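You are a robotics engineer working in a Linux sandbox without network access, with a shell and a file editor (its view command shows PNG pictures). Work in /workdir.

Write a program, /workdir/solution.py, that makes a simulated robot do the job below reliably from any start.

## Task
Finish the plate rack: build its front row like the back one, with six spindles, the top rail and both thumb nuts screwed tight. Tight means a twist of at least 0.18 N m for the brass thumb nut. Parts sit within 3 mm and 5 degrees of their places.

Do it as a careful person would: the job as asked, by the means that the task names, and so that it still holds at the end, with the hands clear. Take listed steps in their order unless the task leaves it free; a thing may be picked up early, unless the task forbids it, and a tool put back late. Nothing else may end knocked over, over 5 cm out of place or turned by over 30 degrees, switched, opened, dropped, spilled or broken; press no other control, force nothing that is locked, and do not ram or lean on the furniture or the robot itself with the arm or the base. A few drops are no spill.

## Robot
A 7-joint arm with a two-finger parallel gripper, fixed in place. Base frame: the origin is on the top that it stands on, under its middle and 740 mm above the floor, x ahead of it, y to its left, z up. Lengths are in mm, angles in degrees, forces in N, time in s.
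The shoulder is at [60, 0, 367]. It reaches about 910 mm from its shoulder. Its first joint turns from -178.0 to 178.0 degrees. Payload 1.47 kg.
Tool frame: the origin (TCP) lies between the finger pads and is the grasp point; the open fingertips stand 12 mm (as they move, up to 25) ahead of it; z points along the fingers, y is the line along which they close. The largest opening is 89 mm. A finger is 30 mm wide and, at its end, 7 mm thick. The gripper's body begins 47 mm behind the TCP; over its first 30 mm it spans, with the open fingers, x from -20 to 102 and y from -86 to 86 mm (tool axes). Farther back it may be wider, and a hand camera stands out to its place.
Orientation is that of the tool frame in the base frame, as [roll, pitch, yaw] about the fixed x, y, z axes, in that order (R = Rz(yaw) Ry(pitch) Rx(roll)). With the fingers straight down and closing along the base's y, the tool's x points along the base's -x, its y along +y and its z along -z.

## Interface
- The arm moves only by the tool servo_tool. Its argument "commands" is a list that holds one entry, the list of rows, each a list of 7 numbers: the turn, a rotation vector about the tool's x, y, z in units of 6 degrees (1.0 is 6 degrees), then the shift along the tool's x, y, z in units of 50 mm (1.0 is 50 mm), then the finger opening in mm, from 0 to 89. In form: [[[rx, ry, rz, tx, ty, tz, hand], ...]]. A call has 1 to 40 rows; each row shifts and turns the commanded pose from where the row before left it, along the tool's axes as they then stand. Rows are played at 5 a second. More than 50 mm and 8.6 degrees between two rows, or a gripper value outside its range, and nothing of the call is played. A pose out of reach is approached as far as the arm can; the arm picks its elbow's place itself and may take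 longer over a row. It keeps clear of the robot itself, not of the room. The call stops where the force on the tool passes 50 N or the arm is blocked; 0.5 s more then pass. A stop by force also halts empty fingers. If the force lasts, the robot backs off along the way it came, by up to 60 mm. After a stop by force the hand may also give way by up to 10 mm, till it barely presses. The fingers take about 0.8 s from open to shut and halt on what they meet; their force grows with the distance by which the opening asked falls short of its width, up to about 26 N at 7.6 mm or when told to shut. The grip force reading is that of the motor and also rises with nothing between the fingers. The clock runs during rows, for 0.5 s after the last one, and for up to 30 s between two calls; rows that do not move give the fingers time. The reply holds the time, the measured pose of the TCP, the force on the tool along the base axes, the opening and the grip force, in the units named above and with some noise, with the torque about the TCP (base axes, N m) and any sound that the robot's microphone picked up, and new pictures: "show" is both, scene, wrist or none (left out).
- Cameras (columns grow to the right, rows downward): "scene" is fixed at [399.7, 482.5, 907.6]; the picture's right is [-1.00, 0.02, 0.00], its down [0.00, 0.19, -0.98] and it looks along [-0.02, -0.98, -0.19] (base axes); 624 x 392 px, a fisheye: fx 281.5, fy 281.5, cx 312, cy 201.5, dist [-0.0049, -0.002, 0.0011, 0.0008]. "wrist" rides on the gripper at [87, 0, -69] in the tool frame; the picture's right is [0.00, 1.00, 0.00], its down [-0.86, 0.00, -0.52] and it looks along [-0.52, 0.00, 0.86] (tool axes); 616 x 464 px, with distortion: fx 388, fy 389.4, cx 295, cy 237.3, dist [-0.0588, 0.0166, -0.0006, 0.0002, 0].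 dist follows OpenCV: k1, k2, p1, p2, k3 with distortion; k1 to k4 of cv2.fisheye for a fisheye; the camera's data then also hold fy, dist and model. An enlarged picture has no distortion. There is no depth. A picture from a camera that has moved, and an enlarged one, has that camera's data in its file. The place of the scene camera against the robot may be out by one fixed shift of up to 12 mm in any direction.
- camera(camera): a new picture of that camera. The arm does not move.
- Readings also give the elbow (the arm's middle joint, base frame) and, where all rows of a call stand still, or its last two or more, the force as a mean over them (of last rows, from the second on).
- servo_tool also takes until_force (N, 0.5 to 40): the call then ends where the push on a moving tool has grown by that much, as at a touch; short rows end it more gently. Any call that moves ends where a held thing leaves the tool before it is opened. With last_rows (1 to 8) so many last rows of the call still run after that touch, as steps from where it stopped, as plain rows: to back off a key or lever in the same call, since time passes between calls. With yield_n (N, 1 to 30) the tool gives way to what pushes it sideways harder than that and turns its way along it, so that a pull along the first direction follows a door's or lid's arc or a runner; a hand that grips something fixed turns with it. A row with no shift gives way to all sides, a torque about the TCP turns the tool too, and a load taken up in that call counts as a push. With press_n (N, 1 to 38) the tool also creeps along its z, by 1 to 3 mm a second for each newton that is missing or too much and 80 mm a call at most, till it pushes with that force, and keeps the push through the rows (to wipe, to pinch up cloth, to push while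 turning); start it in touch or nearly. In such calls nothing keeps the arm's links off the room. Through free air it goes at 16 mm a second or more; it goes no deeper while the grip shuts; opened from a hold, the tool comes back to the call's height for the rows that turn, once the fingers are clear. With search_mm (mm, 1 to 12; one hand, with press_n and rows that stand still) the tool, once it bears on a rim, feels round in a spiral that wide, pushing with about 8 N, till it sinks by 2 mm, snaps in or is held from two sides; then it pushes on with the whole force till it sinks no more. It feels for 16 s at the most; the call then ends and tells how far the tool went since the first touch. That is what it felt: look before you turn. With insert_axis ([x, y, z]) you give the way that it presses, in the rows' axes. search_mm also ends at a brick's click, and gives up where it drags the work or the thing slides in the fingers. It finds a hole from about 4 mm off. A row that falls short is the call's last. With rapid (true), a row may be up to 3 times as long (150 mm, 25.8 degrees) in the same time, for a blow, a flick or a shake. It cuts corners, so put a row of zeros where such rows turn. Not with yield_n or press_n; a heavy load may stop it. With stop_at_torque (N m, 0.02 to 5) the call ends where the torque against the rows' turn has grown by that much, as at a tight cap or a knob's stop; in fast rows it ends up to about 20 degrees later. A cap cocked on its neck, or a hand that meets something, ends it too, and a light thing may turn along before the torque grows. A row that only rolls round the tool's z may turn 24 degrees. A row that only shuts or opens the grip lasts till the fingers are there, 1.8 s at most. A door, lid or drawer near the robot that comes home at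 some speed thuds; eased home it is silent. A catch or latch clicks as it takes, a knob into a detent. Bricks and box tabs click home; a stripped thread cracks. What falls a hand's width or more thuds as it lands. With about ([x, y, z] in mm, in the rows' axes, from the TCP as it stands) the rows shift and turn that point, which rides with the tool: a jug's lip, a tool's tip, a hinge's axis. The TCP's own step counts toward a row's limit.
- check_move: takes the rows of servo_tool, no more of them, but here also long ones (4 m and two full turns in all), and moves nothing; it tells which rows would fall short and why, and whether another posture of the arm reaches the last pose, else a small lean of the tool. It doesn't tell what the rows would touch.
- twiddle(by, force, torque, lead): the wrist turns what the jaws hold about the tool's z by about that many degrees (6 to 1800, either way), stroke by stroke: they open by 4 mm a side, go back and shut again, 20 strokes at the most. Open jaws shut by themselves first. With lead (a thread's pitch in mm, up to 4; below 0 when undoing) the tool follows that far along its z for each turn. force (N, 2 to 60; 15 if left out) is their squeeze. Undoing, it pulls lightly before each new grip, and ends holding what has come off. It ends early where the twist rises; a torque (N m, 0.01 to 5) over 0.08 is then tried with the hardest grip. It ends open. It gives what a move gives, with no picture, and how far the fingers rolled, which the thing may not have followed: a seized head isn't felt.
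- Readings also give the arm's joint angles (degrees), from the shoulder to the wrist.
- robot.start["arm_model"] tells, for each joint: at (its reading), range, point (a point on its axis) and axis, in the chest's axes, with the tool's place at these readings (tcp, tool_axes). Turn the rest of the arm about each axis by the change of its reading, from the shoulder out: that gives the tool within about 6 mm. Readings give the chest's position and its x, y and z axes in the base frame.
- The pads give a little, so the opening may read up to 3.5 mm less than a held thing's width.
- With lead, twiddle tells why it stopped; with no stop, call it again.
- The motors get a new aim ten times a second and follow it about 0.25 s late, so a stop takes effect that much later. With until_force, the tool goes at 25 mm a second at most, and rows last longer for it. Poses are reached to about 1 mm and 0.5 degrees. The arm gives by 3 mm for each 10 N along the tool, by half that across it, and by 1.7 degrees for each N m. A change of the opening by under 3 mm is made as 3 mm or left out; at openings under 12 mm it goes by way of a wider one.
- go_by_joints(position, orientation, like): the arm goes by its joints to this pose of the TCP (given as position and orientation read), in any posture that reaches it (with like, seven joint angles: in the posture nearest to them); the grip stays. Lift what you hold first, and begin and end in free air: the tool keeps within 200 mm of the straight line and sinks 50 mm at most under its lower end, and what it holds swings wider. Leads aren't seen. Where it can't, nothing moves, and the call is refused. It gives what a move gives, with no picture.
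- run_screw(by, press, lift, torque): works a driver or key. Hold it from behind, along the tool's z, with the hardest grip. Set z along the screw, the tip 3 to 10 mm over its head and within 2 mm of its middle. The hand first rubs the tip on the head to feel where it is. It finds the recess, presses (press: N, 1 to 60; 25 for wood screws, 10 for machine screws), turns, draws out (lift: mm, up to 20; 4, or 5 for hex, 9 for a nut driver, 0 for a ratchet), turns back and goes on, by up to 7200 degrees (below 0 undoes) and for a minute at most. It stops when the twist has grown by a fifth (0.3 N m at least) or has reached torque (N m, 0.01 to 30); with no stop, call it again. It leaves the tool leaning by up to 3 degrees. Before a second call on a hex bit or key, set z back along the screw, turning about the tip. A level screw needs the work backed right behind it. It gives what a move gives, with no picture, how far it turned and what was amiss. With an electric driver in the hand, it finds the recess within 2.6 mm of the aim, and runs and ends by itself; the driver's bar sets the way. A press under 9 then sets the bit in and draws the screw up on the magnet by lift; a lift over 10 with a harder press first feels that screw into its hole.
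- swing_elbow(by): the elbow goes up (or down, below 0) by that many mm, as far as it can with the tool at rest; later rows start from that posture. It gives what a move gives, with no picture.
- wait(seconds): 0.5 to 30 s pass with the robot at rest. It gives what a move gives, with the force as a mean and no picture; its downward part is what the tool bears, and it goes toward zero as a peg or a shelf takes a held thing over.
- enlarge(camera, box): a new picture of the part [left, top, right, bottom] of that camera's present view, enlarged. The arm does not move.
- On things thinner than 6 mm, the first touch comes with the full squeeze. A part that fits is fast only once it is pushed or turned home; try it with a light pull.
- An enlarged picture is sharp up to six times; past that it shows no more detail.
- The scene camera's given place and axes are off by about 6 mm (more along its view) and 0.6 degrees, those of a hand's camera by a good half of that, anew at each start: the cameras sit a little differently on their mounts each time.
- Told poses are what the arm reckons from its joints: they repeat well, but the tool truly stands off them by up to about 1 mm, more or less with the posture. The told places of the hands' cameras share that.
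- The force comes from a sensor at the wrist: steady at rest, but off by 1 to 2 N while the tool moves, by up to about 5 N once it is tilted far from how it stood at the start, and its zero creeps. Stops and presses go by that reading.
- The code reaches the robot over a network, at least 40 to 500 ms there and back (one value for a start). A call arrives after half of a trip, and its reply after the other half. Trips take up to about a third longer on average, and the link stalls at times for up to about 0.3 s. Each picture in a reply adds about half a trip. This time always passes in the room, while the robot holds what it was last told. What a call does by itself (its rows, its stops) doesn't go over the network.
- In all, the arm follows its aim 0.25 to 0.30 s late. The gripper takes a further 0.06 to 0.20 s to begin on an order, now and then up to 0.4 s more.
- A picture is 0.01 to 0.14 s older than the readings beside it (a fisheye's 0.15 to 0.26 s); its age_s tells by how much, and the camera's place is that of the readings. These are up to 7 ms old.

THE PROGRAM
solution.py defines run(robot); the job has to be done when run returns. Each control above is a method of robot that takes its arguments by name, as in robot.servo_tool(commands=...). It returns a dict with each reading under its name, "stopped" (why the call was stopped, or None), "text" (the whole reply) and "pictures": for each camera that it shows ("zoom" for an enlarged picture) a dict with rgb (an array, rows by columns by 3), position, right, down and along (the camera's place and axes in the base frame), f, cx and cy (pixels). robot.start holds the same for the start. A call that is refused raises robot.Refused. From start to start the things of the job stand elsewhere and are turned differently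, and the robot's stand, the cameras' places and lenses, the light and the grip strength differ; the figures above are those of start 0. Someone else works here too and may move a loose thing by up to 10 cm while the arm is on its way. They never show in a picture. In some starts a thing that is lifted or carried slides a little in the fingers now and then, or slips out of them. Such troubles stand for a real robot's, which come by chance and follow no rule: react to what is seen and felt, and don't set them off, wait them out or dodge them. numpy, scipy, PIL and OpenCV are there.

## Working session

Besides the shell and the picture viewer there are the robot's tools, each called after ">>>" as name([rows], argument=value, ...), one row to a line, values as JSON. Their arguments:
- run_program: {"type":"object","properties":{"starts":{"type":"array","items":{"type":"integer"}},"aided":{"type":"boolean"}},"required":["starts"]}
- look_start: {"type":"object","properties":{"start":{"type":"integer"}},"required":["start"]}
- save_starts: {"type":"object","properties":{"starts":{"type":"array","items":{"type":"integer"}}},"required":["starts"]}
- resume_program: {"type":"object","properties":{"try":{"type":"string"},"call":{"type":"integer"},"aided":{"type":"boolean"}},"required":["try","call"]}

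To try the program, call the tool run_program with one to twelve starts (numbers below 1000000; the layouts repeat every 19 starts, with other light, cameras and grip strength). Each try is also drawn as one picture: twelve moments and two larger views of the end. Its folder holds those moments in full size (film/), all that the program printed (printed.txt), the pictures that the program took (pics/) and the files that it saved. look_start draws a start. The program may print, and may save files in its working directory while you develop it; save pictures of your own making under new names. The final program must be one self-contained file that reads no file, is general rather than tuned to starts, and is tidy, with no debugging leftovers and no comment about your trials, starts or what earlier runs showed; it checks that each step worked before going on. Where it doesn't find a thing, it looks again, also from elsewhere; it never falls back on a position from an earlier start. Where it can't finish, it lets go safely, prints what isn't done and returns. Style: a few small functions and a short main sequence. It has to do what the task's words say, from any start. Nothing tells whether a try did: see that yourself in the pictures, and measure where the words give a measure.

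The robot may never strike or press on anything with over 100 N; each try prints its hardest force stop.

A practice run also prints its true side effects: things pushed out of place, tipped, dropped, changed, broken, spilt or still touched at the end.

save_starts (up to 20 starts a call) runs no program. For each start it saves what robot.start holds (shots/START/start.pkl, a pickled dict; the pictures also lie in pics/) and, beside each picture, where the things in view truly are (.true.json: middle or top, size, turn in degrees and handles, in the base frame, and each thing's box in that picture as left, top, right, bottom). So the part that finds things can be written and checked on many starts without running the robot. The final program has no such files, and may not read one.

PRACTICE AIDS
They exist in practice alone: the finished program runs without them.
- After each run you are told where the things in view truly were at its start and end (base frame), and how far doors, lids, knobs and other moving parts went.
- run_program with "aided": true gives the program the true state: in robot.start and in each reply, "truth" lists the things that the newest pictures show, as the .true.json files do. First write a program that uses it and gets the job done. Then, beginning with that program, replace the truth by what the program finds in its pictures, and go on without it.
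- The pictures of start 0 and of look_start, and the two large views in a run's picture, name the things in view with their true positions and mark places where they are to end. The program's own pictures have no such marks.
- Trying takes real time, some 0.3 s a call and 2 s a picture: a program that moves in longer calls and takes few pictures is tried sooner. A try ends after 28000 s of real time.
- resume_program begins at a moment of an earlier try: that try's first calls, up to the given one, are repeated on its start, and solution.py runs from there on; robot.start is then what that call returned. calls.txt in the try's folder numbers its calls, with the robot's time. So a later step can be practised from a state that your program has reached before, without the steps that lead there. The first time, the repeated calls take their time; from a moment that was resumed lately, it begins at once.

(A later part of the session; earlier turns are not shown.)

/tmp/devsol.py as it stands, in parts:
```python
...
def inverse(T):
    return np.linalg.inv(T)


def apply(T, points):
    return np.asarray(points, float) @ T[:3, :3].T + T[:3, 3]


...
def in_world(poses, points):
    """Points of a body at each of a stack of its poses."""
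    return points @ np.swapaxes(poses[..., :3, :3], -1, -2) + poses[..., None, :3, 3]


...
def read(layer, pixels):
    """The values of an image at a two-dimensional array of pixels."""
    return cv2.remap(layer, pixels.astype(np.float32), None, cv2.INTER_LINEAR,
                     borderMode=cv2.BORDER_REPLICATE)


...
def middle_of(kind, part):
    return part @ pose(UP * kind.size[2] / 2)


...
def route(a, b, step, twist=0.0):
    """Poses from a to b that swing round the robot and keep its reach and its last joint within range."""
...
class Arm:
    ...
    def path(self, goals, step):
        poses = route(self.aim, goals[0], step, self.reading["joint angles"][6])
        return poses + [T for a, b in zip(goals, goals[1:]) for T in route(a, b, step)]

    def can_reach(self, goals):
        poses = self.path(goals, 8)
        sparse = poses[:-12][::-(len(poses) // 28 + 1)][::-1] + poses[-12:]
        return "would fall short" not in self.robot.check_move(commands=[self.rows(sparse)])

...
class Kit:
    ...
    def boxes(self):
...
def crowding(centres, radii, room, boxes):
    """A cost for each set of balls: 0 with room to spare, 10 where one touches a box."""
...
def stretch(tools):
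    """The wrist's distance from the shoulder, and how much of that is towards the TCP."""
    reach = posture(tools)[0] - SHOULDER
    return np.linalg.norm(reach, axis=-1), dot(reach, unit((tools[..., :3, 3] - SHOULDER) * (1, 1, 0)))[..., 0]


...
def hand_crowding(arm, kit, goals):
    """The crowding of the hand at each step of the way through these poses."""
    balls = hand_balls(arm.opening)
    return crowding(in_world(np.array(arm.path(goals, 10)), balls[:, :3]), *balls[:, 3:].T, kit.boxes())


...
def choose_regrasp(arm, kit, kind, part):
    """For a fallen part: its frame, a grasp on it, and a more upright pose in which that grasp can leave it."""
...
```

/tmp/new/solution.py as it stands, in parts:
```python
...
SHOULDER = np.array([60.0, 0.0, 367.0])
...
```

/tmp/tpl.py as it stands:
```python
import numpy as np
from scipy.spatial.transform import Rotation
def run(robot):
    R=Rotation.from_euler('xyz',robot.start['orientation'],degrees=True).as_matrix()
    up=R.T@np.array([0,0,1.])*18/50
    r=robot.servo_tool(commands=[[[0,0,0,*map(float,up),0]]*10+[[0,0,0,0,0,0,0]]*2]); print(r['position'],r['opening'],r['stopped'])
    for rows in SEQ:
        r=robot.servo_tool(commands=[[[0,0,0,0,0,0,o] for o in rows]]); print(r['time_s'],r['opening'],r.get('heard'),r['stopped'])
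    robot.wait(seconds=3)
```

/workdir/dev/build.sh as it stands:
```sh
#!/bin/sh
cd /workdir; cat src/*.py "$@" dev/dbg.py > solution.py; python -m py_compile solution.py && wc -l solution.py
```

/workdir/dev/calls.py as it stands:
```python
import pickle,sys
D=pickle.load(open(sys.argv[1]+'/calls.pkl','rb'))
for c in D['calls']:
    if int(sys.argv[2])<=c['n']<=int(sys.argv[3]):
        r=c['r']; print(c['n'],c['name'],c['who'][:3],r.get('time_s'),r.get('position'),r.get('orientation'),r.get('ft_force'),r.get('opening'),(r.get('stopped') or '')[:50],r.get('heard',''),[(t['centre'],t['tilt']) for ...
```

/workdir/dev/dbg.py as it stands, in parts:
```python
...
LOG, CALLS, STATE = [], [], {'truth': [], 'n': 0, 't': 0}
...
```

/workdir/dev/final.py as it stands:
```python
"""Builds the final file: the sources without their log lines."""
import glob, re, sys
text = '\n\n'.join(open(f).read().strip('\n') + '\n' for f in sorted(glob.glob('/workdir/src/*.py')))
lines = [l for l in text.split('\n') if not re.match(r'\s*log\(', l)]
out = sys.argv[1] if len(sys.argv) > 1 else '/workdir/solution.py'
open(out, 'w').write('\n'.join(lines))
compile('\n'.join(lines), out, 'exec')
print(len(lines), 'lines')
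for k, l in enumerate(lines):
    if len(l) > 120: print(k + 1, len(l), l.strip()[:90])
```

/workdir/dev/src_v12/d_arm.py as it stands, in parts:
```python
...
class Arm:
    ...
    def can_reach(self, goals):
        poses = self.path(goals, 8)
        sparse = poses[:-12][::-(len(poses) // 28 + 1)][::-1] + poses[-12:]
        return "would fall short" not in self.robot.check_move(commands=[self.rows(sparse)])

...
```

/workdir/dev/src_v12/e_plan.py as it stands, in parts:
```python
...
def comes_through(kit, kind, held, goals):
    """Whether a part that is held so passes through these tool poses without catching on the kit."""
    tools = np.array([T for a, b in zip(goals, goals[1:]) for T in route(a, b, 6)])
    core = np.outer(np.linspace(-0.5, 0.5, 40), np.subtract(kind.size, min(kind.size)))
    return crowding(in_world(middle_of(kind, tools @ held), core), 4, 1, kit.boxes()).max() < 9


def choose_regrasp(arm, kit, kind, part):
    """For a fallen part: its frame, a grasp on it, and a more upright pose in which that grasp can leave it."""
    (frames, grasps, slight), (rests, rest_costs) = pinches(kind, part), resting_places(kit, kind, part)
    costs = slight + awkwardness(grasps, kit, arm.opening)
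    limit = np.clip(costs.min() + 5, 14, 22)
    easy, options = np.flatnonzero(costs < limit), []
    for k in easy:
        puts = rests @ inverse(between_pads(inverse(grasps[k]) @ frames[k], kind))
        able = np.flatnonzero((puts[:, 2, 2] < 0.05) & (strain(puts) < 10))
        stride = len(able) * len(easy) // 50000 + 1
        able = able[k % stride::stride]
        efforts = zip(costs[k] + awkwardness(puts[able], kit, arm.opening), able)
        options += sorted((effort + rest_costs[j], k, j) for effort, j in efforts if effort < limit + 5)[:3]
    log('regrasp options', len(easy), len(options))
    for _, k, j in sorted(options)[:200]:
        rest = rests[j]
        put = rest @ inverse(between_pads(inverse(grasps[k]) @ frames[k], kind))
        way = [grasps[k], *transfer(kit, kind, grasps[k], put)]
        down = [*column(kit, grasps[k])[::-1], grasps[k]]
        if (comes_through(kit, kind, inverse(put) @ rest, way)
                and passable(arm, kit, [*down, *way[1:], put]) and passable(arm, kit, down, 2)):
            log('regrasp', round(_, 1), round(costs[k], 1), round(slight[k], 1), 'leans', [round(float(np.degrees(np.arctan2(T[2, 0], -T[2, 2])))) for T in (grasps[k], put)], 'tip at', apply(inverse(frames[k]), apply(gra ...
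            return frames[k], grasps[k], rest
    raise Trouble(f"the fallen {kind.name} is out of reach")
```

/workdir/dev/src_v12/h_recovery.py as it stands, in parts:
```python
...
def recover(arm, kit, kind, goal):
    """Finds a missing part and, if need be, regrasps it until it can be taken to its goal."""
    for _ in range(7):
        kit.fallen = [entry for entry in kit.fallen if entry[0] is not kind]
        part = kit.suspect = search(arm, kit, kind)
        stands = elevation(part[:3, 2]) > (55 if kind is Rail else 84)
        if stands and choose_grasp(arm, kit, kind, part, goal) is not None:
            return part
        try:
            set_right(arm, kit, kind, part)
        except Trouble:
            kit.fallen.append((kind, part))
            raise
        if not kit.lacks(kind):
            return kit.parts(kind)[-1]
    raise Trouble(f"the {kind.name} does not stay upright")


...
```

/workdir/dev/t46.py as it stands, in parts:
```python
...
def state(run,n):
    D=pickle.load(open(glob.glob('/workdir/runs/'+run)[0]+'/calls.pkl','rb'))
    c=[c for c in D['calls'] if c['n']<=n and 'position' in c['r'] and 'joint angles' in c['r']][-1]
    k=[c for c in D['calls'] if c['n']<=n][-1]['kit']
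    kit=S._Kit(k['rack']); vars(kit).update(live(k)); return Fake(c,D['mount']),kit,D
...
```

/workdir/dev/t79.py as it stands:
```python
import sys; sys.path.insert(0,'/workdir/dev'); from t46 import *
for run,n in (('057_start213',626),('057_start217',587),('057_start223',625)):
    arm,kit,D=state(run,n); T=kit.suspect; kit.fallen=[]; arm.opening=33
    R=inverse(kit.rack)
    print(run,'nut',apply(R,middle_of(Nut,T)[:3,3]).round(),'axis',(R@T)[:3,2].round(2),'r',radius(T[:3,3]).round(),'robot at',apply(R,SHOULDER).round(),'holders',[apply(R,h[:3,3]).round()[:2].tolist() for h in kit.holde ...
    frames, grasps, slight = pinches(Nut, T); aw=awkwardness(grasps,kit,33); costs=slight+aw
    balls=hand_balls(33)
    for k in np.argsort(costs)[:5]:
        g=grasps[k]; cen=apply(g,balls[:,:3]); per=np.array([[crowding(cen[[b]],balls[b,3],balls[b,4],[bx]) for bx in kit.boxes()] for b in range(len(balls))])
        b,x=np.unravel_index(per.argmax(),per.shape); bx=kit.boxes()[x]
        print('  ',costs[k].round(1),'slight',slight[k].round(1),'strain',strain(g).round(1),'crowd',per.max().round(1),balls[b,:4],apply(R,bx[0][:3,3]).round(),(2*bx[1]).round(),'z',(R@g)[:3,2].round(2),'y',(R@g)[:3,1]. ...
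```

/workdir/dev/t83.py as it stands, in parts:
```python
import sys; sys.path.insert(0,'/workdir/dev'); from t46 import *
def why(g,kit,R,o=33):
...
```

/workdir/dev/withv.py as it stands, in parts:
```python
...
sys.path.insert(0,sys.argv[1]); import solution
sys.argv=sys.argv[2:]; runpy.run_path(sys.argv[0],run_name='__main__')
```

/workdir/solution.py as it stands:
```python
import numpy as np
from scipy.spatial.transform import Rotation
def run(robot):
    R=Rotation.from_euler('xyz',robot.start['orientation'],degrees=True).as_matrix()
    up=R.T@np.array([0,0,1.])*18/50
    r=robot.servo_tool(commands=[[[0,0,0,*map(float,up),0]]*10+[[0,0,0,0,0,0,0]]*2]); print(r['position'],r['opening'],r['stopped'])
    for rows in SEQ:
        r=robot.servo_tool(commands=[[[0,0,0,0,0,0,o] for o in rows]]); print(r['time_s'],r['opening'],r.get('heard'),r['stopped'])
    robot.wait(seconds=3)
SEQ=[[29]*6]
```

>>> resume_program(try="061_start225", call=674)

```text
start 225: the program ran to its end; ended at 1103 s after 3 calls; force stops 0; side effects: plate nut2 was dropped, not set down; picture: runs/065_start225/film.png
truly, at the start (base frame, mm): plate rack middle [550.0, 68.0, 111.0], turned -135.0 degrees; maple spindle middle [665.0, 292.0, 100.0], turned -135.0 degrees; maple spindle middle [714.0, 243.0, 100.0], turned -135.0 degrees; maple spindle middle [764.0, 194.0, 100.0], turned -135.0 degrees; maple spindle middle [328.0, -50.0, 100.0], turned -135.0 degrees; maple spindle middle [378.0, -99.0, 100.0], turned -135.0 degrees; maple spindle middle [427.0, -148.0, 100.0], turned -135.0 degrees; walnut top rail middle [439.0, 177.0, 33.0], turned -135.0 degrees; brass thumb nut middle [611.0, 345.0, 22.0], turned -135.0 degrees; brass thumb nut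 middle [274.0, 3.0, 22.0], turned -135.0 degrees; plate rack kit board middle [525.0, 93.0, 19.0], turned -135.0 degrees
truly, at the end (base frame, mm): plate rack middle [550.0, 68.0, 111.0], turned -135.0 degrees; maple spindle middle [552.0, 155.0, 104.0], turned -167.0 degrees; maple spindle middle [522.0, 125.0, 104.0], turned -162.0 degrees; maple spindle middle [581.0, 185.0, 104.0], turned -149.0 degrees; maple spindle middle [463.0, 66.0, 104.0], turned -78.0 degrees; maple spindle middle [492.0, 96.0, 104.0], turned -121.0 degrees; maple spindle middle [433.0, 36.0, 104.0], turned -105.0 degrees; walnut top rail middle [508.0, 111.0, 183.0], turned -135.0 degrees; brass thumb nut middle [611.0, 215.0, 200.0], turned -151.0 degrees; brass thumb nut middle [693.0, 308.0, 27.0], turned -108.0 degrees; plate rack kit board middle [525.0, 93.0, 19.0], turned -135.0 degrees; bored cabinet door middle [937.0, 477.0, 10.0], turned -135.0 degrees
[675.6, 278.6, 244.1] 25.2 None
1099.1 28.3 thud None
```

```bash
cd /workdir && (cat /tmp/tpl.py; echo "SEQ=[[29]*6,[0]*2,[14]*2]") > solution.py
```

```text
(no output)
```

>>> resume_program(try="061_start225", call=674)

```text
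start 225: the program ran to its end; ended at 1106 s after 5 calls; force stops 0; side effects: plate nut2 was dropped, not set down; picture: runs/066_start225/film.png
truly, at the start (base frame, mm): plate rack middle [550.0, 68.0, 111.0], turned -135.0 degrees; maple spindle middle [665.0, 292.0, 100.0], turned -135.0 degrees; maple spindle middle [714.0, 243.0, 100.0], turned -135.0 degrees; maple spindle middle [764.0, 194.0, 100.0], turned -135.0 degrees; maple spindle middle [328.0, -50.0, 100.0], turned -135.0 degrees; maple spindle middle [378.0, -99.0, 100.0], turned -135.0 degrees; maple spindle middle [427.0, -148.0, 100.0], turned -135.0 degrees; walnut top rail middle [439.0, 177.0, 33.0], turned -135.0 degrees; brass thumb nut middle [611.0, 345.0, 22.0], turned -135.0 degrees; brass thumb nut middle [274.0, 3.0, 22.0], turned -135.0 degrees; plate rack kit board middle [525.0, 93.0, 19.0], turned -135.0 degrees
truly, at the end (base frame, mm): plate rack middle [550.0, 68.0, 111.0], turned -135.0 degrees; maple spindle middle [552.0, 155.0, 104.0], turned -167.0 degrees; maple spindle middle [522.0, 125.0, 104.0], turned -162.0 degrees; maple spindle middle [581.0, 185.0, 104.0], turned -149.0 degrees; maple spindle middle [463.0, 66.0, 104.0], turned -78.0 degrees; maple spindle middle [492.0, 96.0, 104.0], turned -121.0 degrees; maple spindle middle [433.0, 36.0, 104.0], turned -105.0 degrees; walnut top rail middle [508.0, 111.0, 183.0], turned -135.0 degrees; brass thumb nut middle [611.0, 215.0, 200.0], turned -151.0 degrees; brass thumb nut middle [695.0, 306.0, 27.0], turned -108.0 degrees; plate rack kit board middle [525.0, 93.0, 19.0], turned -135.0 degrees; bored cabinet door middle [937.0, 477.0, 10.0], turned -135.0 degrees; cup hinge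 middle [1008.0, 205.0, 22.0], turned -137.0 degrees
[675.6, 278.6, 244.1] 25.2 None
1099.1 28.3 thud None
1100.5 0.0 None None
1102.0 14.0 None None
```

```bash
cd /workdir && (cat /tmp/tpl.py | sed 's/^    for rows in SEQ:/    s=R.T@np.array([-.707,.707,0])*18\/50; robot.servo_tool(commands=[[[0,0,0,*map(float,s),0]]*4+[[0,0,0,0,0,0,0]]*2])\n    for rows in SEQ:/'; echo "SEQ=[[29]*6,[0]*2,[14]*2]") > solution.py; sed -n '466,476p' runs/061_start225/calls.txt;  python dev/calls.py runs/061_start225 468 474 | cut -c1-150
```

```text
466 577.1 s servo_tool
467 578.9 s servo_tool
468 579.1 s camera
469 580.4 s servo_tool
470 583.0 s servo_tool
471 584.4 s servo_tool
472 586.7 s servo_tool
473 590.3 s servo_tool
474 590.4 s enlarge
475 590.6 s enlarge
476 592.1 s servo_tool
468 camera ['look', 'take', 'put_on_top'] None None None None None   []
469 servo_tool ['play', 'play', 'move'] 580.4 [611.4, 344.3, 87.0] [180.0, -0.1, 19.6] [-0.2, 0.0, 0.6] 41.6   []
470 servo_tool ['play', 'play', 'feel_down'] 583.0 [611.2, 344.0, 40.6] [180.0, -0.1, 19.6] [-0.3, 0.0, 0.4] 41.6   []
471 servo_tool ['play', 'play', 'grip'] 584.4 [611.3, 344.1, 41.3] [180.0, -0.1, 19.6] [0.0, 0.0, 0.4] 25.2   [([612.0, 344.0, 23.0], 1)]
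472 servo_tool ['play', 'play', 'move'] 586.7 [610.9, 344.2, 101.5] [180.0, -0.1, 19.6] [0.1, 0.0, -0.1] 25.2   [([611.0, 344.0, 83.0], 1)]
473 servo_tool ['play', 'play', 'move'] 590.3 [597.5, 211.6, 254.1] [179.9, -0.2, 15.6] [0.0, -0.1, 0.0] 25.2   [([598.0, 212.0, 235.0], 1)]
474 enlarge ['zoom', 'measure_held', 'seat'] None None None None None   [([598.0, 212.0, 235.0], 1)]
```

>>> resume_program(try="061_start225", call=674)

```text
start 225: the program ran to its end; ended at 1107 s after 6 calls; force stops 0; side effects: plate nut2 was dropped, not set down; picture: runs/067_start225/film.png
truly, at the start (base frame, mm): plate rack middle [550.0, 68.0, 111.0], turned -135.0 degrees; maple spindle middle [665.0, 292.0, 100.0], turned -135.0 degrees; maple spindle middle [714.0, 243.0, 100.0], turned -135.0 degrees; maple spindle middle [764.0, 194.0, 100.0], turned -135.0 degrees; maple spindle middle [328.0, -50.0, 100.0], turned -135.0 degrees; maple spindle middle [378.0, -99.0, 100.0], turned -135.0 degrees; maple spindle middle [427.0, -148.0, 100.0], turned -135.0 degrees; walnut top rail middle [439.0, 177.0, 33.0], turned -135.0 degrees; brass thumb nut middle [611.0, 345.0, 22.0], turned -135.0 degrees; brass thumb nut middle [274.0, 3.0, 22.0], turned -135.0 degrees; plate rack kit board middle [525.0, 93.0, 19.0], turned -135.0 degrees
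truly, at the end (base frame, mm): plate rack middle [550.0, 68.0, 111.0], turned -135.0 degrees; maple spindle middle [552.0, 155.0, 104.0], turned -167.0 degrees; maple spindle middle [522.0, 125.0, 104.0], turned -162.0 degrees; maple spindle middle [581.0, 185.0, 104.0], turned -149.0 degrees; maple spindle middle [463.0, 66.0, 104.0], turned -78.0 degrees; maple spindle middle [492.0, 96.0, 104.0], turned -121.0 degrees; maple spindle middle [433.0, 36.0, 104.0], turned -105.0 degrees; walnut top rail middle [508.0, 111.0, 183.0], turned -135.0 degrees; brass thumb nut middle [611.0, 215.0, 200.0], turned -151.0 degrees; brass thumb nut middle [593.0, 357.0, 22.0], turned -63.0 degrees; plate rack kit board middle [525.0, 93.0, 19.0], turned -135.0 degrees; bored cabinet door middle [937.0, 477.0, 10.0], turned -135.0 degrees
[675.5, 278.6, 244.1] 25.2 None
1101.0 29.1 thud None
1102.4 0.0 None None
1103.6 14.0 None None
```

```bash
cd /workdir && (cat /tmp/tpl.py; echo "SEQ=[[29]*6,[0]*2,[14]*2]") > solution.py
```

```text
(no output)
```

>>> resume_program(try="061_start225", call=471)

```text
start 225: the program ran to its end; ended at 596 s after 5 calls; force stops 0; side effects: none; picture: runs/068_start225/film.png
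truly, at the start (base frame, mm): plate rack middle [550.0, 68.0, 111.0], turned -135.0 degrees; maple spindle middle [665.0, 292.0, 100.0], turned -135.0 degrees; maple spindle middle [714.0, 243.0, 100.0], turned -135.0 degrees; maple spindle middle [764.0, 194.0, 100.0], turned -135.0 degrees; maple spindle middle [328.0, -50.0, 100.0], turned -135.0 degrees; maple spindle middle [378.0, -99.0, 100.0], turned -135.0 degrees; maple spindle middle [427.0, -148.0, 100.0], turned -135.0 degrees; walnut top rail middle [439.0, 177.0, 33.0], turned -135.0 degrees; brass thumb nut middle [611.0, 345.0, 22.0], turned -135.0 degrees; brass thumb nut middle [274.0, 3.0, 22.0], turned -135.0 degrees; plate rack kit board middle [525.0, 93.0, 19.0], turned -135.0 degrees
truly, at the end (base frame, mm): plate rack middle [550.0, 68.0, 111.0], turned -135.0 degrees; maple spindle middle [551.0, 155.0, 104.0], turned -167.0 degrees; maple spindle middle [522.0, 125.0, 104.0], turned -162.0 degrees; maple spindle middle [580.0, 185.0, 104.0], turned -149.0 degrees; maple spindle middle [463.0, 66.0, 104.0], turned -78.0 degrees; maple spindle middle [492.0, 96.0, 104.0], turned -121.0 degrees; maple spindle middle [433.0, 36.0, 104.0], turned -104.0 degrees; walnut top rail middle [507.0, 111.0, 183.0], turned -134.0 degrees; brass thumb nut middle [591.0, 318.0, 22.0], turned 30.0 degrees; brass thumb nut middle [274.0, 3.0, 22.0], turned -135.0 degrees; plate rack kit board middle [525.0, 93.0, 19.0], turned -135.0 degrees; bored cabinet door middle [937.0, 477.0, 10.0], turned -135.0 degrees
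[611.4, 344.5, 221.4] 25.2 None
589.5 29.1 thud None
590.9 0.0 None None
592.4 14.0 None None
```

```bash
cd /workdir && cp /tmp/devsol.py solution.py; for s in 226 227 228 230 232; do echo == $s; grep -E "TROUBLE|DROP|regrasp|fallen (thumb nut|spindle) [0-9]|touched" runs/061_start$s/log.txt | sed -e "s/('rail', [^)]*), //" -e "s/('nut', \[-*2[34][0-9].0, -1[45][0-9].0, [789].0\][^)]*),* *//g" | cut -c1-200 | head -14; done
```

```text
== 226
[241 340s] DROP spindle [ 76. -53. 192.]
[424 776s] DROP thumb nut [147. -63. 245.]
[425 777s] TROUBLE the fingers are empty [147. -63. 245.] [('nut', [-146.0, -59.0, 185.0], 109, 0), ('nut', [372.0, -307.0, -2.0], -31, 87)]
[458 821s] fallen thumb nut 0.55 0.46 tilt 48.8 true-seen [-0.5  1.8  0.5] tilt 90
[459 827s] regrasp options 0 0
[459 827s] TROUBLE the fallen thumb nut is out of reach [ 517. -190.  246.] [('nut', [-146.0, -59.0, 185.0], 109, 0), ('nut', [372.0, -307.0, -2.0], -28, 90)]
[481 865s] TROUBLE the arm was stopped: out of reach, approached as far as the arm can [ 450. -251.  324.] [('nut', [-146.0, -59.0, 185.0], 109, 0), ('nut', [373.0, -307.0, -2.0], -28, 90)]
[540 961s] fallen thumb nut 0.54 0.48 tilt 24.3 true-seen [ 2.8 -3.   2.2] tilt 90
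[541 967s] regrasp options 0 0
[541 967s] TROUBLE the fallen thumb nut is out of reach [ 515. -188.  245.] [('nut', [-146.0, -59.0, 185.0], 109, 0), ('nut', [373.0, -307.0, -2.0], -28, 90)]
[596 1060s] fallen thumb nut 0.55 0.45 tilt 79.6 true-seen [ 0.7 -1.8 -0.1] tilt 90
[597 1066s] regrasp options 0 0
[597 1066s] TROUBLE the fallen thumb nut is out of reach [ 515. -188.  244.] [('nut', [-146.0, -59.0, 185.0], 109, 0), ('nut', [372.0, -307.0, -2.0], -28, 90)]
[657 1170s] fallen thumb nut 0.55 0.47 tilt 30.7 true-seen [1.4 0.  2.5] tilt 90
== 227
[237 356s] DROP spindle [ 78. -58. 195.]
[238 358s] TROUBLE the fingers are empty [ 78. -58. 194.] [('spindle', [47.0, -45.0, 104.0], 40, 19), ]
[285 432s] fallen spindle 0.54 0.15 tilt 19.2 true-seen [ 0.6  0.7 -0.9] tilt 19
[286 438s] regrasp options 3191 8208
[286 438s] TROUBLE the fallen spindle is out of reach [109. -19. 334.] [('spindle', [47.0, -44.0, 104.0], 40, 19), ('nut', [-256.0, -142.0, 7.0], 143, 0), ]
[381 610s] fallen spindle 0.39 0.2 tilt 90.7 true-seen [ 48.  234.3  81.8] tilt 0
[396 640s] fallen spindle 0.31 0.2 tilt 89.7 true-seen [-69.  234.6  75.9] tilt 0
[422 692s] fallen spindle 0.24 0.21 tilt 1.2 true-seen [ 9.8  8.1 25. ] tilt 0
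[461 768s] fallen spindle 0.53 0.15 tilt 19.5 true-seen [ 0.8  0.8 -0.1] tilt 19
[462 776s] regrasp options 1304 3879
[462 776s] TROUBLE the fallen spindle is out of reach [108. -18. 334.] [('spindle', [47.0, -45.0, 104.0], 40, 19), ('nut', [-256.0, -142.0, 7.0], 143, 0), ]
[507 879s] fallen spindle 0.51 0.12 tilt 19.3 true-seen [ 0.6  0.9 -1. ] tilt 19
[508 886s] regrasp options 1319 3921
[508 886s] TROUBLE the fallen spindle is out of reach [109. -19. 334.] [('spindle', [47.0, -45.0, 104.0], 40, 19), ('nut', [-256.0, -142.0, 7.0], 143, 0), ]
== 228
[239 294s] DROP spindle [ 75. -53. 193.]
[240 295s] TROUBLE the fingers are empty [ 75. -53. 193.] [('spindle', [100.0, -125.0, 33.0], 14, 87), ]
[291 363s] fallen spindle 0.52 0.24 tilt 86.4 true-seen [-1.3 -0.2 -0.6] tilt 87
[292 369s] regrasp options 443 165
[295 369s] regrasp 5.4 1.1 1.0 leans [0, 86] tip at [14.3 -0.  75. ] rest [240.2 -74.6  -0. ] 0 [-96.  80. 142.]
[328 440s] TROUBLE the spindle is not where it was [240. -77. 221.] [('spindle', [235.0, -80.0, 86.0], -57, 6), ]
[412 545s] fallen spindle 0.68 0.25 tilt 6.0 true-seen [-0.2  0.5 -1. ] tilt 6
[413 552s] regrasp options 9858 18411
[413 552s] TROUBLE the fallen spindle is out of reach [155. -55. 315.] [('spindle', [235.0, -80.0, 86.0], -56, 6), ]
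[465 653s] fallen spindle 0.7 0.25 tilt 6.0 true-seen [-0.6  0.4 -1.4] tilt 6
[635 1038s] TROUBLE the fingers are empty [ 237. -146.   29.] [('nut', [-147.0, -59.0, 186.0], -6, 0), ('nut', [161.0, -163.0, 8.0], 0, 0)]
[671 1086s] fallen thumb nut 0.77 0.79 tilt 2.9 true-seen [-0.3  0.5 -1.2] tilt 0
[692 1119s] DROP thumb nut [144. -56. 226.]
[693 1121s] TROUBLE the fingers are empty [144. -56. 226.] [('nut', [-147.0, -59.0, 186.0], -6, 0), ('nut', [112.0, 41.0, 30.0], 26, 180)]
== 230
[241 267s] DROP spindle [ 80. -60. 194.]
[242 269s] TROUBLE the fingers are empty [ 80. -60. 194.] [('spindle', [134.0, -126.0, 33.0], -152, 87), ]
[288 323s] fallen spindle 0.54 0.16 tilt 86.1 true-seen [-0.3 -0.5 -0.6] tilt 87
[289 328s] regrasp options 316 197
[289 328s] TROUBLE the fallen spindle is out of reach [234. -95. 252.] [('spindle', [134.0, -126.0, 33.0], -152, 87), ]
[377 451s] fallen spindle 0.64 0.17 tilt 86.0 true-seen [-0.3 -0.3 -1. ] tilt 87
[378 456s] regrasp options 210 141
[378 456s] TROUBLE the fallen spindle is out of reach [231. -97. 253.] [('spindle', [133.0, -126.0, 33.0], -151, 87), ]
[422 533s] fallen spindle 0.65 0.16 tilt 86.6 true-seen [ 1.1  0.3 -0.2] tilt 87
[423 540s] regrasp options 211 128
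[423 540s] TROUBLE the fallen spindle is out of reach [231. -97. 252.] [('spindle', [133.0, -126.0, 33.0], -151, 87), ]
[467 615s] fallen spindle 0.58 0.17 tilt 86.0 true-seen [-0.2 -0.5 -0.6] tilt 87
[468 622s] regrasp options 213 142
[468 622s] TROUBLE the fallen spindle is out of reach [231. -96. 253.] [('spindle', [133.0, -126.0, 33.0], -151, 87), ]
== 232
[251 299s] DROP spindle [ 80. -60. 194.]
[384 454s] TROUBLE the spindle does not go into its place [ 71. -52. 207.] [('spindle', [78.0, -51.0, 123.0], -3, 12), ('nut', [-239.0, -150.0, 10.0], 0, 0), ('nut', [241.0, -149.0, 10.0], 0, 0)]
[486 603s] fallen spindle 0.44 0.17 tilt 89.4 true-seen [-2.4 -0.4 -0.1] tilt 91
[487 610s] regrasp options 53 138
[490 610s] regrasp 5.7 2.5 2.2 leans [0, 91] tip at [ 11.1   0.  130.1] rest [239.7 -74.8  -0. ] 0 [-94.  87. 128.]
[576 756s] fallen spindle 0.28 0.17 tilt 91.1 true-seen [-30.  -52.4  74.8] tilt 180
[590 782s] fallen spindle 0.2 0.12 tilt 90.2 true-seen [-66.8 -74.  103.1] tilt 0
[622 831s] fallen spindle 0.21 0.08 tilt 89.8 true-seen [ 22.4 241.4  82.5] tilt 0
[666 905s] fallen spindle 0.27 0.11 tilt 89.9 true-seen [-44.1 182.1  76. ] tilt 0
[681 933s] fallen spindle 0.3 0.11 tilt 89.2 true-seen [-28.  -45.   74.5] tilt 0
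[708 979s] fallen spindle 0.2 0.13 tilt 90.1 true-seen [-40.5 178.4 -19.5] tilt 0
[733 1026s] fallen spindle 0.46 0.44 tilt 0.1 true-seen [-1.4  1.2  1.9] tilt 180
[932 1440s] DROP thumb nut [141. -39. 244.]
[933 1441s] TROUBLE the fingers are empty [141. -39. 244.] [('spindle', [64.0, -59.0, 92.0], -95, 180), ('nut', [-146.0, -60.0, 188.0], -4, 0), ('nut', [190.0, -70.0, 10.0], -107, 180)]
```

```bash
cd /workdir && dev/build.sh && cat > dev/t84.py <<'E'
import sys; sys.path.insert(0,'/workdir/dev'); from t46 import *
from collections import Counter
def probe(run,n,kind,show=3):
    arm,kit,D=state(run,n); part=kit.suspect; kit.fallen=[]; arm.opening=kind.size[1]+{Nut:8,Spindle:11}[kind]; R=inverse(kit.rack)
    print(run,n,'ends',apply(R@part,[(0,0,0),(0,0,kind.size[2])]).round().tolist(),'robot',apply(R,SHOULDER).round())
    print('  real checks:',Counter(('fall short' in c['r'].get('text',''), c['r'].get('text','')[:0]) for c in D['calls'] if n-120<c['n']<=n+3 and c['name']=='check_move' and 'choose_regrasp' in c['who']))
    why=Counter(); ct,ps=S.comes_through,S.passable
    def c2(kit,kind,held,goals):
        ok=ct(kit,kind,held,goals)
        if not ok:
            tools = np.array([T for a, b in zip(goals, goals[1:]) for T in route(a, b, 6)])
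            core = np.outer(np.linspace(-0.5, 0.5, 40), np.subtract(kind.size, min(kind.size)))
            P=in_world(middle_of(kind, tools @ held), core); per=np.array([crowding(P,4,1,[b]) for b in kit.boxes()])
            x,i=np.unravel_index(per.argmax(),per.shape); first=np.flatnonzero(per.max(0)>=9)[0]
            why['part',int(10*first/len(tools)),str(apply(R,kit.boxes()[per[:,first].argmax()][0][:3,3]).round())]+=1
        return ok
    def p2(arm,kit,goals,margin=0):
        c=hand_crowding(arm,kit,goals)
        if c.max()>=9: why['hand',int(10*c.argmax()/len(c))]+=1
        elif not arm.can_reach(goals): why['reach']+=1
        return ps(arm,kit,goals,margin)
    S.comes_through,S.passable=c2,p2
    try: choose_regrasp(arm,kit,kind,part); print('  OK',S.LOG[-1])
    except Trouble: print('  none',S.LOG[-1])
    S.comes_through,S.passable=ct,ps
    print('  ',why.most_common(6))
if __name__=='__main__':
    for a in (('061_start227',286,Spindle),('061_start228',413,Spindle),('061_start230',289,Spindle),('061_start230',378,Spindle)): probe(*a)
E
OMP_NUM_THREADS=1 python dev/t84.py; grep -E "TROUBLE|regrasp|fallen thumb" runs/061_start232/log.txt | tail -9 | cut -c1-150;  grep -E "TROUBLE|regrasp|fallen thumb" runs/061_start228/log.txt | tail -3 | cut -c1-150
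```

```text
1816 solution.py
061_start227 286 ends [[73.0, -32.0, 24.0], [23.0, -58.0, 187.0]] robot [ 155. -285.  352.]
  real checks: Counter()
  none [0 0s] regrasp options 3191 8208
   [(('part', 0, '[ 21. -60.  90.]'), 200)]
061_start228 413 ends [[241.0, -74.0, 2.0], [228.0, -86.0, 173.0]] robot [-80. 514. 233.]
  real checks: Counter({(False, ''): 2})
  none [0 0s] regrasp options 9858 18411
   [(('part', 0, '[241. -75.  12.]'), 200)]
061_start230 289 ends [[93.0, -50.0, 28.0], [174.0, -201.0, 39.0]] robot [ 167. -292.  353.]
  real checks: Counter()
  none [0 0s] regrasp options 316 197
   [(('part', 0, '[147. -60.  80.]'), 114), (('hand', 2), 24), (('part', 1, '[147. -60.  80.]'), 21), (('part', 1, '[ 21. -60.  90.]'), 15), (('part', 1, '[63. 60. 90.]'), 12), (('hand', 1), 8)]
061_start230 378 ends [[92.0, -50.0, 28.0], [174.0, -201.0, 40.0]] robot [ 167. -291.  353.]
  real checks: Counter()
  none [0 0s] regrasp options 210 141
   [(('part', 0, '[147. -60.  80.]'), 97), (('part', 1, '[ 63. -60.  90.]'), 17), (('part', 0, '[ 63. -60.  90.]'), 16), (('part', 1, '[147. -60.  80.]'), 11)]
[1040 1610s] fallen thumb nut 0.58 0.58 tilt 179.6 true-seen [-0.5  0.6  0.9] tilt 180
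[1041 1617s] regrasp options 1 3
[1041 1617s] TROUBLE the fallen thumb nut is out of reach [115. -62. 245.] [('spindle', [64.0, -59.0, 92.0], -95, 180), ('rail', [2.0, -60.0, 171.0], 
[1081 1677s] fallen thumb nut 0.49 0.47 tilt 3.8 true-seen [-0.6  2.   1.9] tilt 180
[1083 1685s] regrasp options 1 3
[1083 1685s] TROUBLE the fallen thumb nut is out of reach [115. -63. 245.] [('spindle', [64.0, -60.0, 92.0], -95, 180), ('rail', [2.0, -60.0, 171.0], 
[1118 1741s] fallen thumb nut 0.64 0.58 tilt 179.3 true-seen [-1.   1.2  2.3] tilt 180
[1119 1747s] regrasp options 0 0
[1119 1747s] TROUBLE the fallen thumb nut is out of reach [115. -63. 246.] [('spindle', [64.0, -59.0, 92.0], -95, 180), ('rail', [2.0, -60.0, 171.0], 
[859 1376s] fallen thumb nut 0.62 0.62 tilt 178.4 true-seen [-1.   0.1 -0.3] tilt 180
[860 1382s] regrasp options 0 0
[860 1382s] TROUBLE the fallen thumb nut is out of reach [ 50.  14. 263.] [('rail', [0.0, -60.0, 169.0], 0, 0), ('nut', [-147.0, -60.0, 186.0], -6, 0)
```

```bash
cd /workdir && python - <<'E'
def sub(f,a,b):
    s=open(f).read(); assert s.count(a)==1,(f,a,s.count(a)); open(f,'w').write(s.replace(a,b))
e='src/e_plan.py'
sub(e,'''    """Whether a part that is held so passes through these tool poses without catching on the kit."""
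    tools = np.array([T for a, b in zip(goals, goals[1:]) for T in route(a, b, 6)])
''','''    """Whether a part that is held so, once off its supports, passes these tool poses without catching on the kit."""
    tools = np.array([T for a, b in zip(goals, goals[1:]) for T in route(a, b, 6)][3:])
''')
sub('src/h_recovery.py',"(55 if kind is Rail else 84)","(55 if kind is Rail else 82)")
E
dev/build.sh; cat > dev/t85.py <<'E'
import sys; sys.path.insert(0,'/workdir/dev'); from t84 import *
for a in (('061_start227',286,Spindle),('061_start227',462,Spindle),('061_start228',413,Spindle),('061_start232',1041,Nut),('061_start232',1119,Nut)): probe(*a)
E
OMP_NUM_THREADS=1 python dev/t85.py; sed -e "s/for run,n in .*/for run,n in (('061_start232',1041),('061_start232',1119)):/" dev/t79.py > /tmp/t.py; OMP_NUM_THREADS=1 python /tmp/t.py
```

```text
1816 solution.py
061_start227 286 ends [[73.0, -32.0, 24.0], [23.0, -58.0, 187.0]] robot [ 155. -285.  352.]
  real checks: Counter()
  OK [0 0s] regrasp 0.2 0.2 0.2 leans [-45, -26] tip at [ -6.5   0.  146.5] rest [240.   -4.9  -0. ] 0 [-1. 64. -1.]
   []
061_start227 462 ends [[73.0, -32.0, 23.0], [23.0, -59.0, 186.0]] robot [ 155. -285.  352.]
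  real checks: Counter()
  OK [0 0s] regrasp 0.2 0.2 0.2 leans [-45, -26] tip at [ -6.5   0.  146.5] rest [240.   -5.1  -0. ] 0 [-1. 64. -1.]
   []
061_start228 413 ends [[241.0, -74.0, 2.0], [228.0, -86.0, 173.0]] robot [-80. 514. 233.]
  real checks: Counter({(False, ''): 2})
  OK [0 0s] regrasp 0.2 0.2 0.2 leans [15, 18] tip at [  4.6  -0.  145.7] rest [240.6  -4.7   0. ] 0 [-1. 39.  2.]
   []
061_start232 1041 ends [[189.0, -70.0, 17.0], [189.0, -70.0, 1.0]] robot [-175.  525.  235.]
  real checks: Counter()
  none [0 0s] regrasp options 1 3
   [(('hand', 2), 2), (('hand', 3), 1)]
061_start232 1119 ends [[188.0, -71.0, 16.0], [188.0, -71.0, -0.0]] robot [-175.  524.  235.]
  real checks: Counter()
  none [0 0s] regrasp options 0 0
   []
061_start232 nut [189. -70.   9.] axis [ 0.  0. -1.] r 698.0 robot at [-175.  525.  235.] holders [[240.0, 66.0], [240.0, -4.0], [240.0, -74.0]]
   18.7 slight 8.2 strain 1.3 crowd 9.3 [ 12.5 -20.   21.7   3.5] [  0. -35.  -7.] [600. 320.  14.] z [-0.3 -0.1 -0.9] y [-0.1 -1.   0.2] tip [ 1. -1. 10.]
   22.0 slight 10.2 strain 0.0 crowd 11.9 [-12.5 -20.   21.7   3.5] [  0. -35.  -7.] [600. 320.  14.] z [-0.1 -0.3 -0.9] y [-0.3 -0.9  0.3] tip [-10.  -1.  10.]
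   22.0 slight 10.2 strain 0.0 crowd 11.9 [-12.5 -20.   21.7   3.5] [  0. -35.  -7.] [600. 320.  14.] z [-0.  -0.3 -0.9] y [-0.1 -0.9  0.3] tip [-10.  -1.  10.]
   23.4 slight 8.2 strain 0.1 crowd 15.1 [ -42.    0. -120.   18.] [  0. -60. 169.] [330.  28.  18.] z [-0.2 -0.2 -0.9] y [ 0.2 -1.   0.2] tip [ 1. -1. 10.]
   26.2 slight 4.0 strain 10.9 crowd 11.3 [-12.5 -20.   21.7   3.5] [ 0.  0. 11.] [340. 170.  22.] z [-0.2 -0.1 -1. ] y [ 0.2 -1.  -0. ] tip [ 1.  0. 13.]
061_start232 nut [188. -71.   8.] axis [ 0.  0. -1.] r 698.0 robot at [-175.  524.  235.] holders [[240.0, 66.0], [240.0, -4.0], [240.0, -74.0]]
   37.7 slight 7.0 strain 12.4 crowd 18.3 [-12.5 -20.   21.7   3.5] [ 0. -0. 11.] [340. 170.  22.] z [-0.2 -0.1 -1. ] y [ 0.2 -1.   0. ] tip [ 1.  0. 10.]
   44.6 slight 4.8 strain 12.2 crowd 27.7 [-12.5 -20.   21.7   3.5] [ 0. -0. 11.] [340. 170.  22.] z [-0.2 -0.1 -1. ] y [ 0.2 -1.   0. ] tip [ 1.  0. 12.]
   45.1 slight 5.7 strain 0.0 crowd 39.5 [-42.   0. -95.  18.] [147. -60.  80.] [ 22.  22. 160.] z [-0.1 -0.2 -1. ] y [-0.3 -0.9  0.2] tip [-10.  -1.  14.]
   47.4 slight 6.4 strain 0.0 crowd 40.9 [-42.   0. -95.  18.] [147. -60.  80.] [ 22.  22. 160.] z [-0.1 -0.2 -1. ] y [-0.3 -0.9  0.2] tip [-10.  -1.  12.]
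   47.5 slight 7.5 strain 17.5 crowd 22.4 [ 12.5 -20.   21.7   3.5] [  0. -35.  -7.] [600. 320.  14.] z [-0.2 -0.1 -1. ] y [ 0.2 -1.   0. ] tip [-9.  0. 13.]
```

```bash
cd /workdir && cat > dev/t86.py <<'E'
import sys; sys.path.insert(0,'/workdir/dev'); from t46 import *
arm,kit,D=state('061_start230',289); part=kit.suspect; kit.fallen=[]; arm.opening=23; R=inverse(kit.rack); kind=Spindle
tr=S.transfer; n=[0]
def t2(kit,kind,start,end):
    way=tr(kit,kind,start,end); n[0]+=1
    if n[0]%14==1: print('grasp',(R@start)[:3,3].round(),'z',(R@start)[:3,2].round(1),'x',(R@start)[:3,0].round(1),'span',np.round(stretch(start)),'up',[(R@T)[:3,3].round().astype(int).tolist() for T in way[:3]],'put',(R@end)[:3,3].round())
    return way
S.transfer=t2
try: choose_regrasp(arm,kit,kind,part); print(S.LOG[-1])
except Trouble: print('none')
print([(k.name[:3],apply(R,T[:3,3]).round()[:2].tolist()) for k,T in kit.loose])
E
OMP_NUM_THREADS=1 python dev/t86.py
```

```text
grasp [ 124. -117.   40.] z [ 0.5  0.  -0.8] x [ 0.4 -0.9  0.2] span [214. 191.] up [[83, -118, 128], [26, -121, 216], [-32, -123, 304]] put [248. -75.  98.]
grasp [ 164. -182.   56.] z [ 0.  0. -1.] x [-0.5  0.9  0. ] span [193. 186.] up [[160, -18, 137], [161, -51, 219], [164, -173, 301]] put [-245.   48.  151.]
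grasp [ 154. -164.   56.] z [ 0.  0. -1.] x [-0.5  0.9  0. ] span [210. 204.] up [[141, -19, 138], [144, -52, 219], [154, -164, 301]] put [-245.   46.  131.]
grasp [ 121. -121.   48.] z [ 0.4  0.3 -0.9] x [ 0.5 -0.9  0. ] span [176. 158.] up [[61, -79, 134], [47, -162, 220], [6, -189, 305]] put [-249.   49.   77.]
grasp [ 164. -182.   51.] z [ 0.  0. -1.] x [-0.5  0.9  0. ] span [194. 186.] up [[160, -18, 134], [161, -49, 217], [164, -170, 300]] put [-243.   52.  151.]
grasp [ 152. -160.   55.] z [ 0.  0. -1.] x [-0.5  0.9  0. ] span [215. 209.] up [[137, -20, 137], [140, -52, 219], [152, -160, 301]] put [249. -21. 126.]
grasp [ 123. -120.   46.] z [ 0.4  0.3 -0.9] x [ 0.5 -0.9  0. ] span [178. 160.] up [[63, -77, 132], [47, -160, 218], [7, -189, 304]] put [-247.  -18.   77.]
grasp [ 169. -190.   56.] z [ 0.  0. -1.] x [-0.5  0.9  0. ] span [184. 177.] up [[172, -18, 137], [171, -51, 219], [169, -173, 301]] put [-240.   48.  161.]
grasp [ 119. -117.   47.] z [ 0.5  0.  -0.8] x [ 0.4 -0.9  0.2] span [211. 190.] up [[79, -118, 134], [23, -121, 220], [-33, -123, 306]] put [257. -79.  99.]
grasp [ 127. -124.   54.] z [ 0.1  0.3 -0.9] x [-0.5  0.8  0.3] span [157. 151.] up [[73, 6, 137], [35, -10, 220], [66, -156, 303]] put [259. -86.  83.]
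grasp [ 175. -187.   51.] z [-0.4 -0.2 -0.9] x [ 0.4 -0.9  0. ] span [150. 133.] up [[181, -114, 136], [178, -150, 221], [175, -187, 306]] put [-250.   55.  161.]
grasp [ 125. -119.   50.] z [ 0.2  0.1 -1. ] x [ 0.5 -0.9  0. ] span [178. 171.] up [[80, -34, 134], [63, -79, 217], [72, -148, 301]] put [-253.   52.   77.]
grasp [ 177. -186.   55.] z [-0.4 -0.2 -0.9] x [ 0.4 -0.9  0. ] span [150. 133.] up [[184, -116, 139], [180, -154, 223], [177, -186, 307]] put [-254.   51.  162.]
grasp [ 127. -123.   53.] z [ 0.3 -0.1 -0.9] x [ 0.4 -0.9  0.3] span [178. 171.] up [[99, -99, 136], [74, -108, 220], [43, -98, 303]] put [258. -85.  90.]
grasp [ 124. -120.   55.] z [ 0.2  0.1 -1. ] x [ 0.5 -0.9  0. ] span [169. 164.] up [[79, -35, 137], [63, -81, 220], [72, -149, 302]] put [-251.  -25.   78.]
none
[('thu', [-240.0, -150.0]), ('spi', [240.0, 65.0]), ('thu', [240.0, -150.0]), ('top', [0.0, -155.0])]
```

```bash
cd /workdir && rm -rf dev/src_v12 && cp -r src dev/src_v12 && python dev/final.py && wc -l solution.py && grep -n -E "log\(|truth|odd_things|open\(|pickle" solution.py; python -m pyflakes solution.py 2>/dev/null | head; cp solution.py dev/final_v12.py
```

```text
1691 lines
1690 solution.py
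139:        self.light = np.log(self.rgb @ np.float32([0.5, 0.4, 0.1]) + 12)
140:        self.tint = np.log(cv2.GaussianBlur(self.rgb, (0, 0), 0.7) + 12)
```

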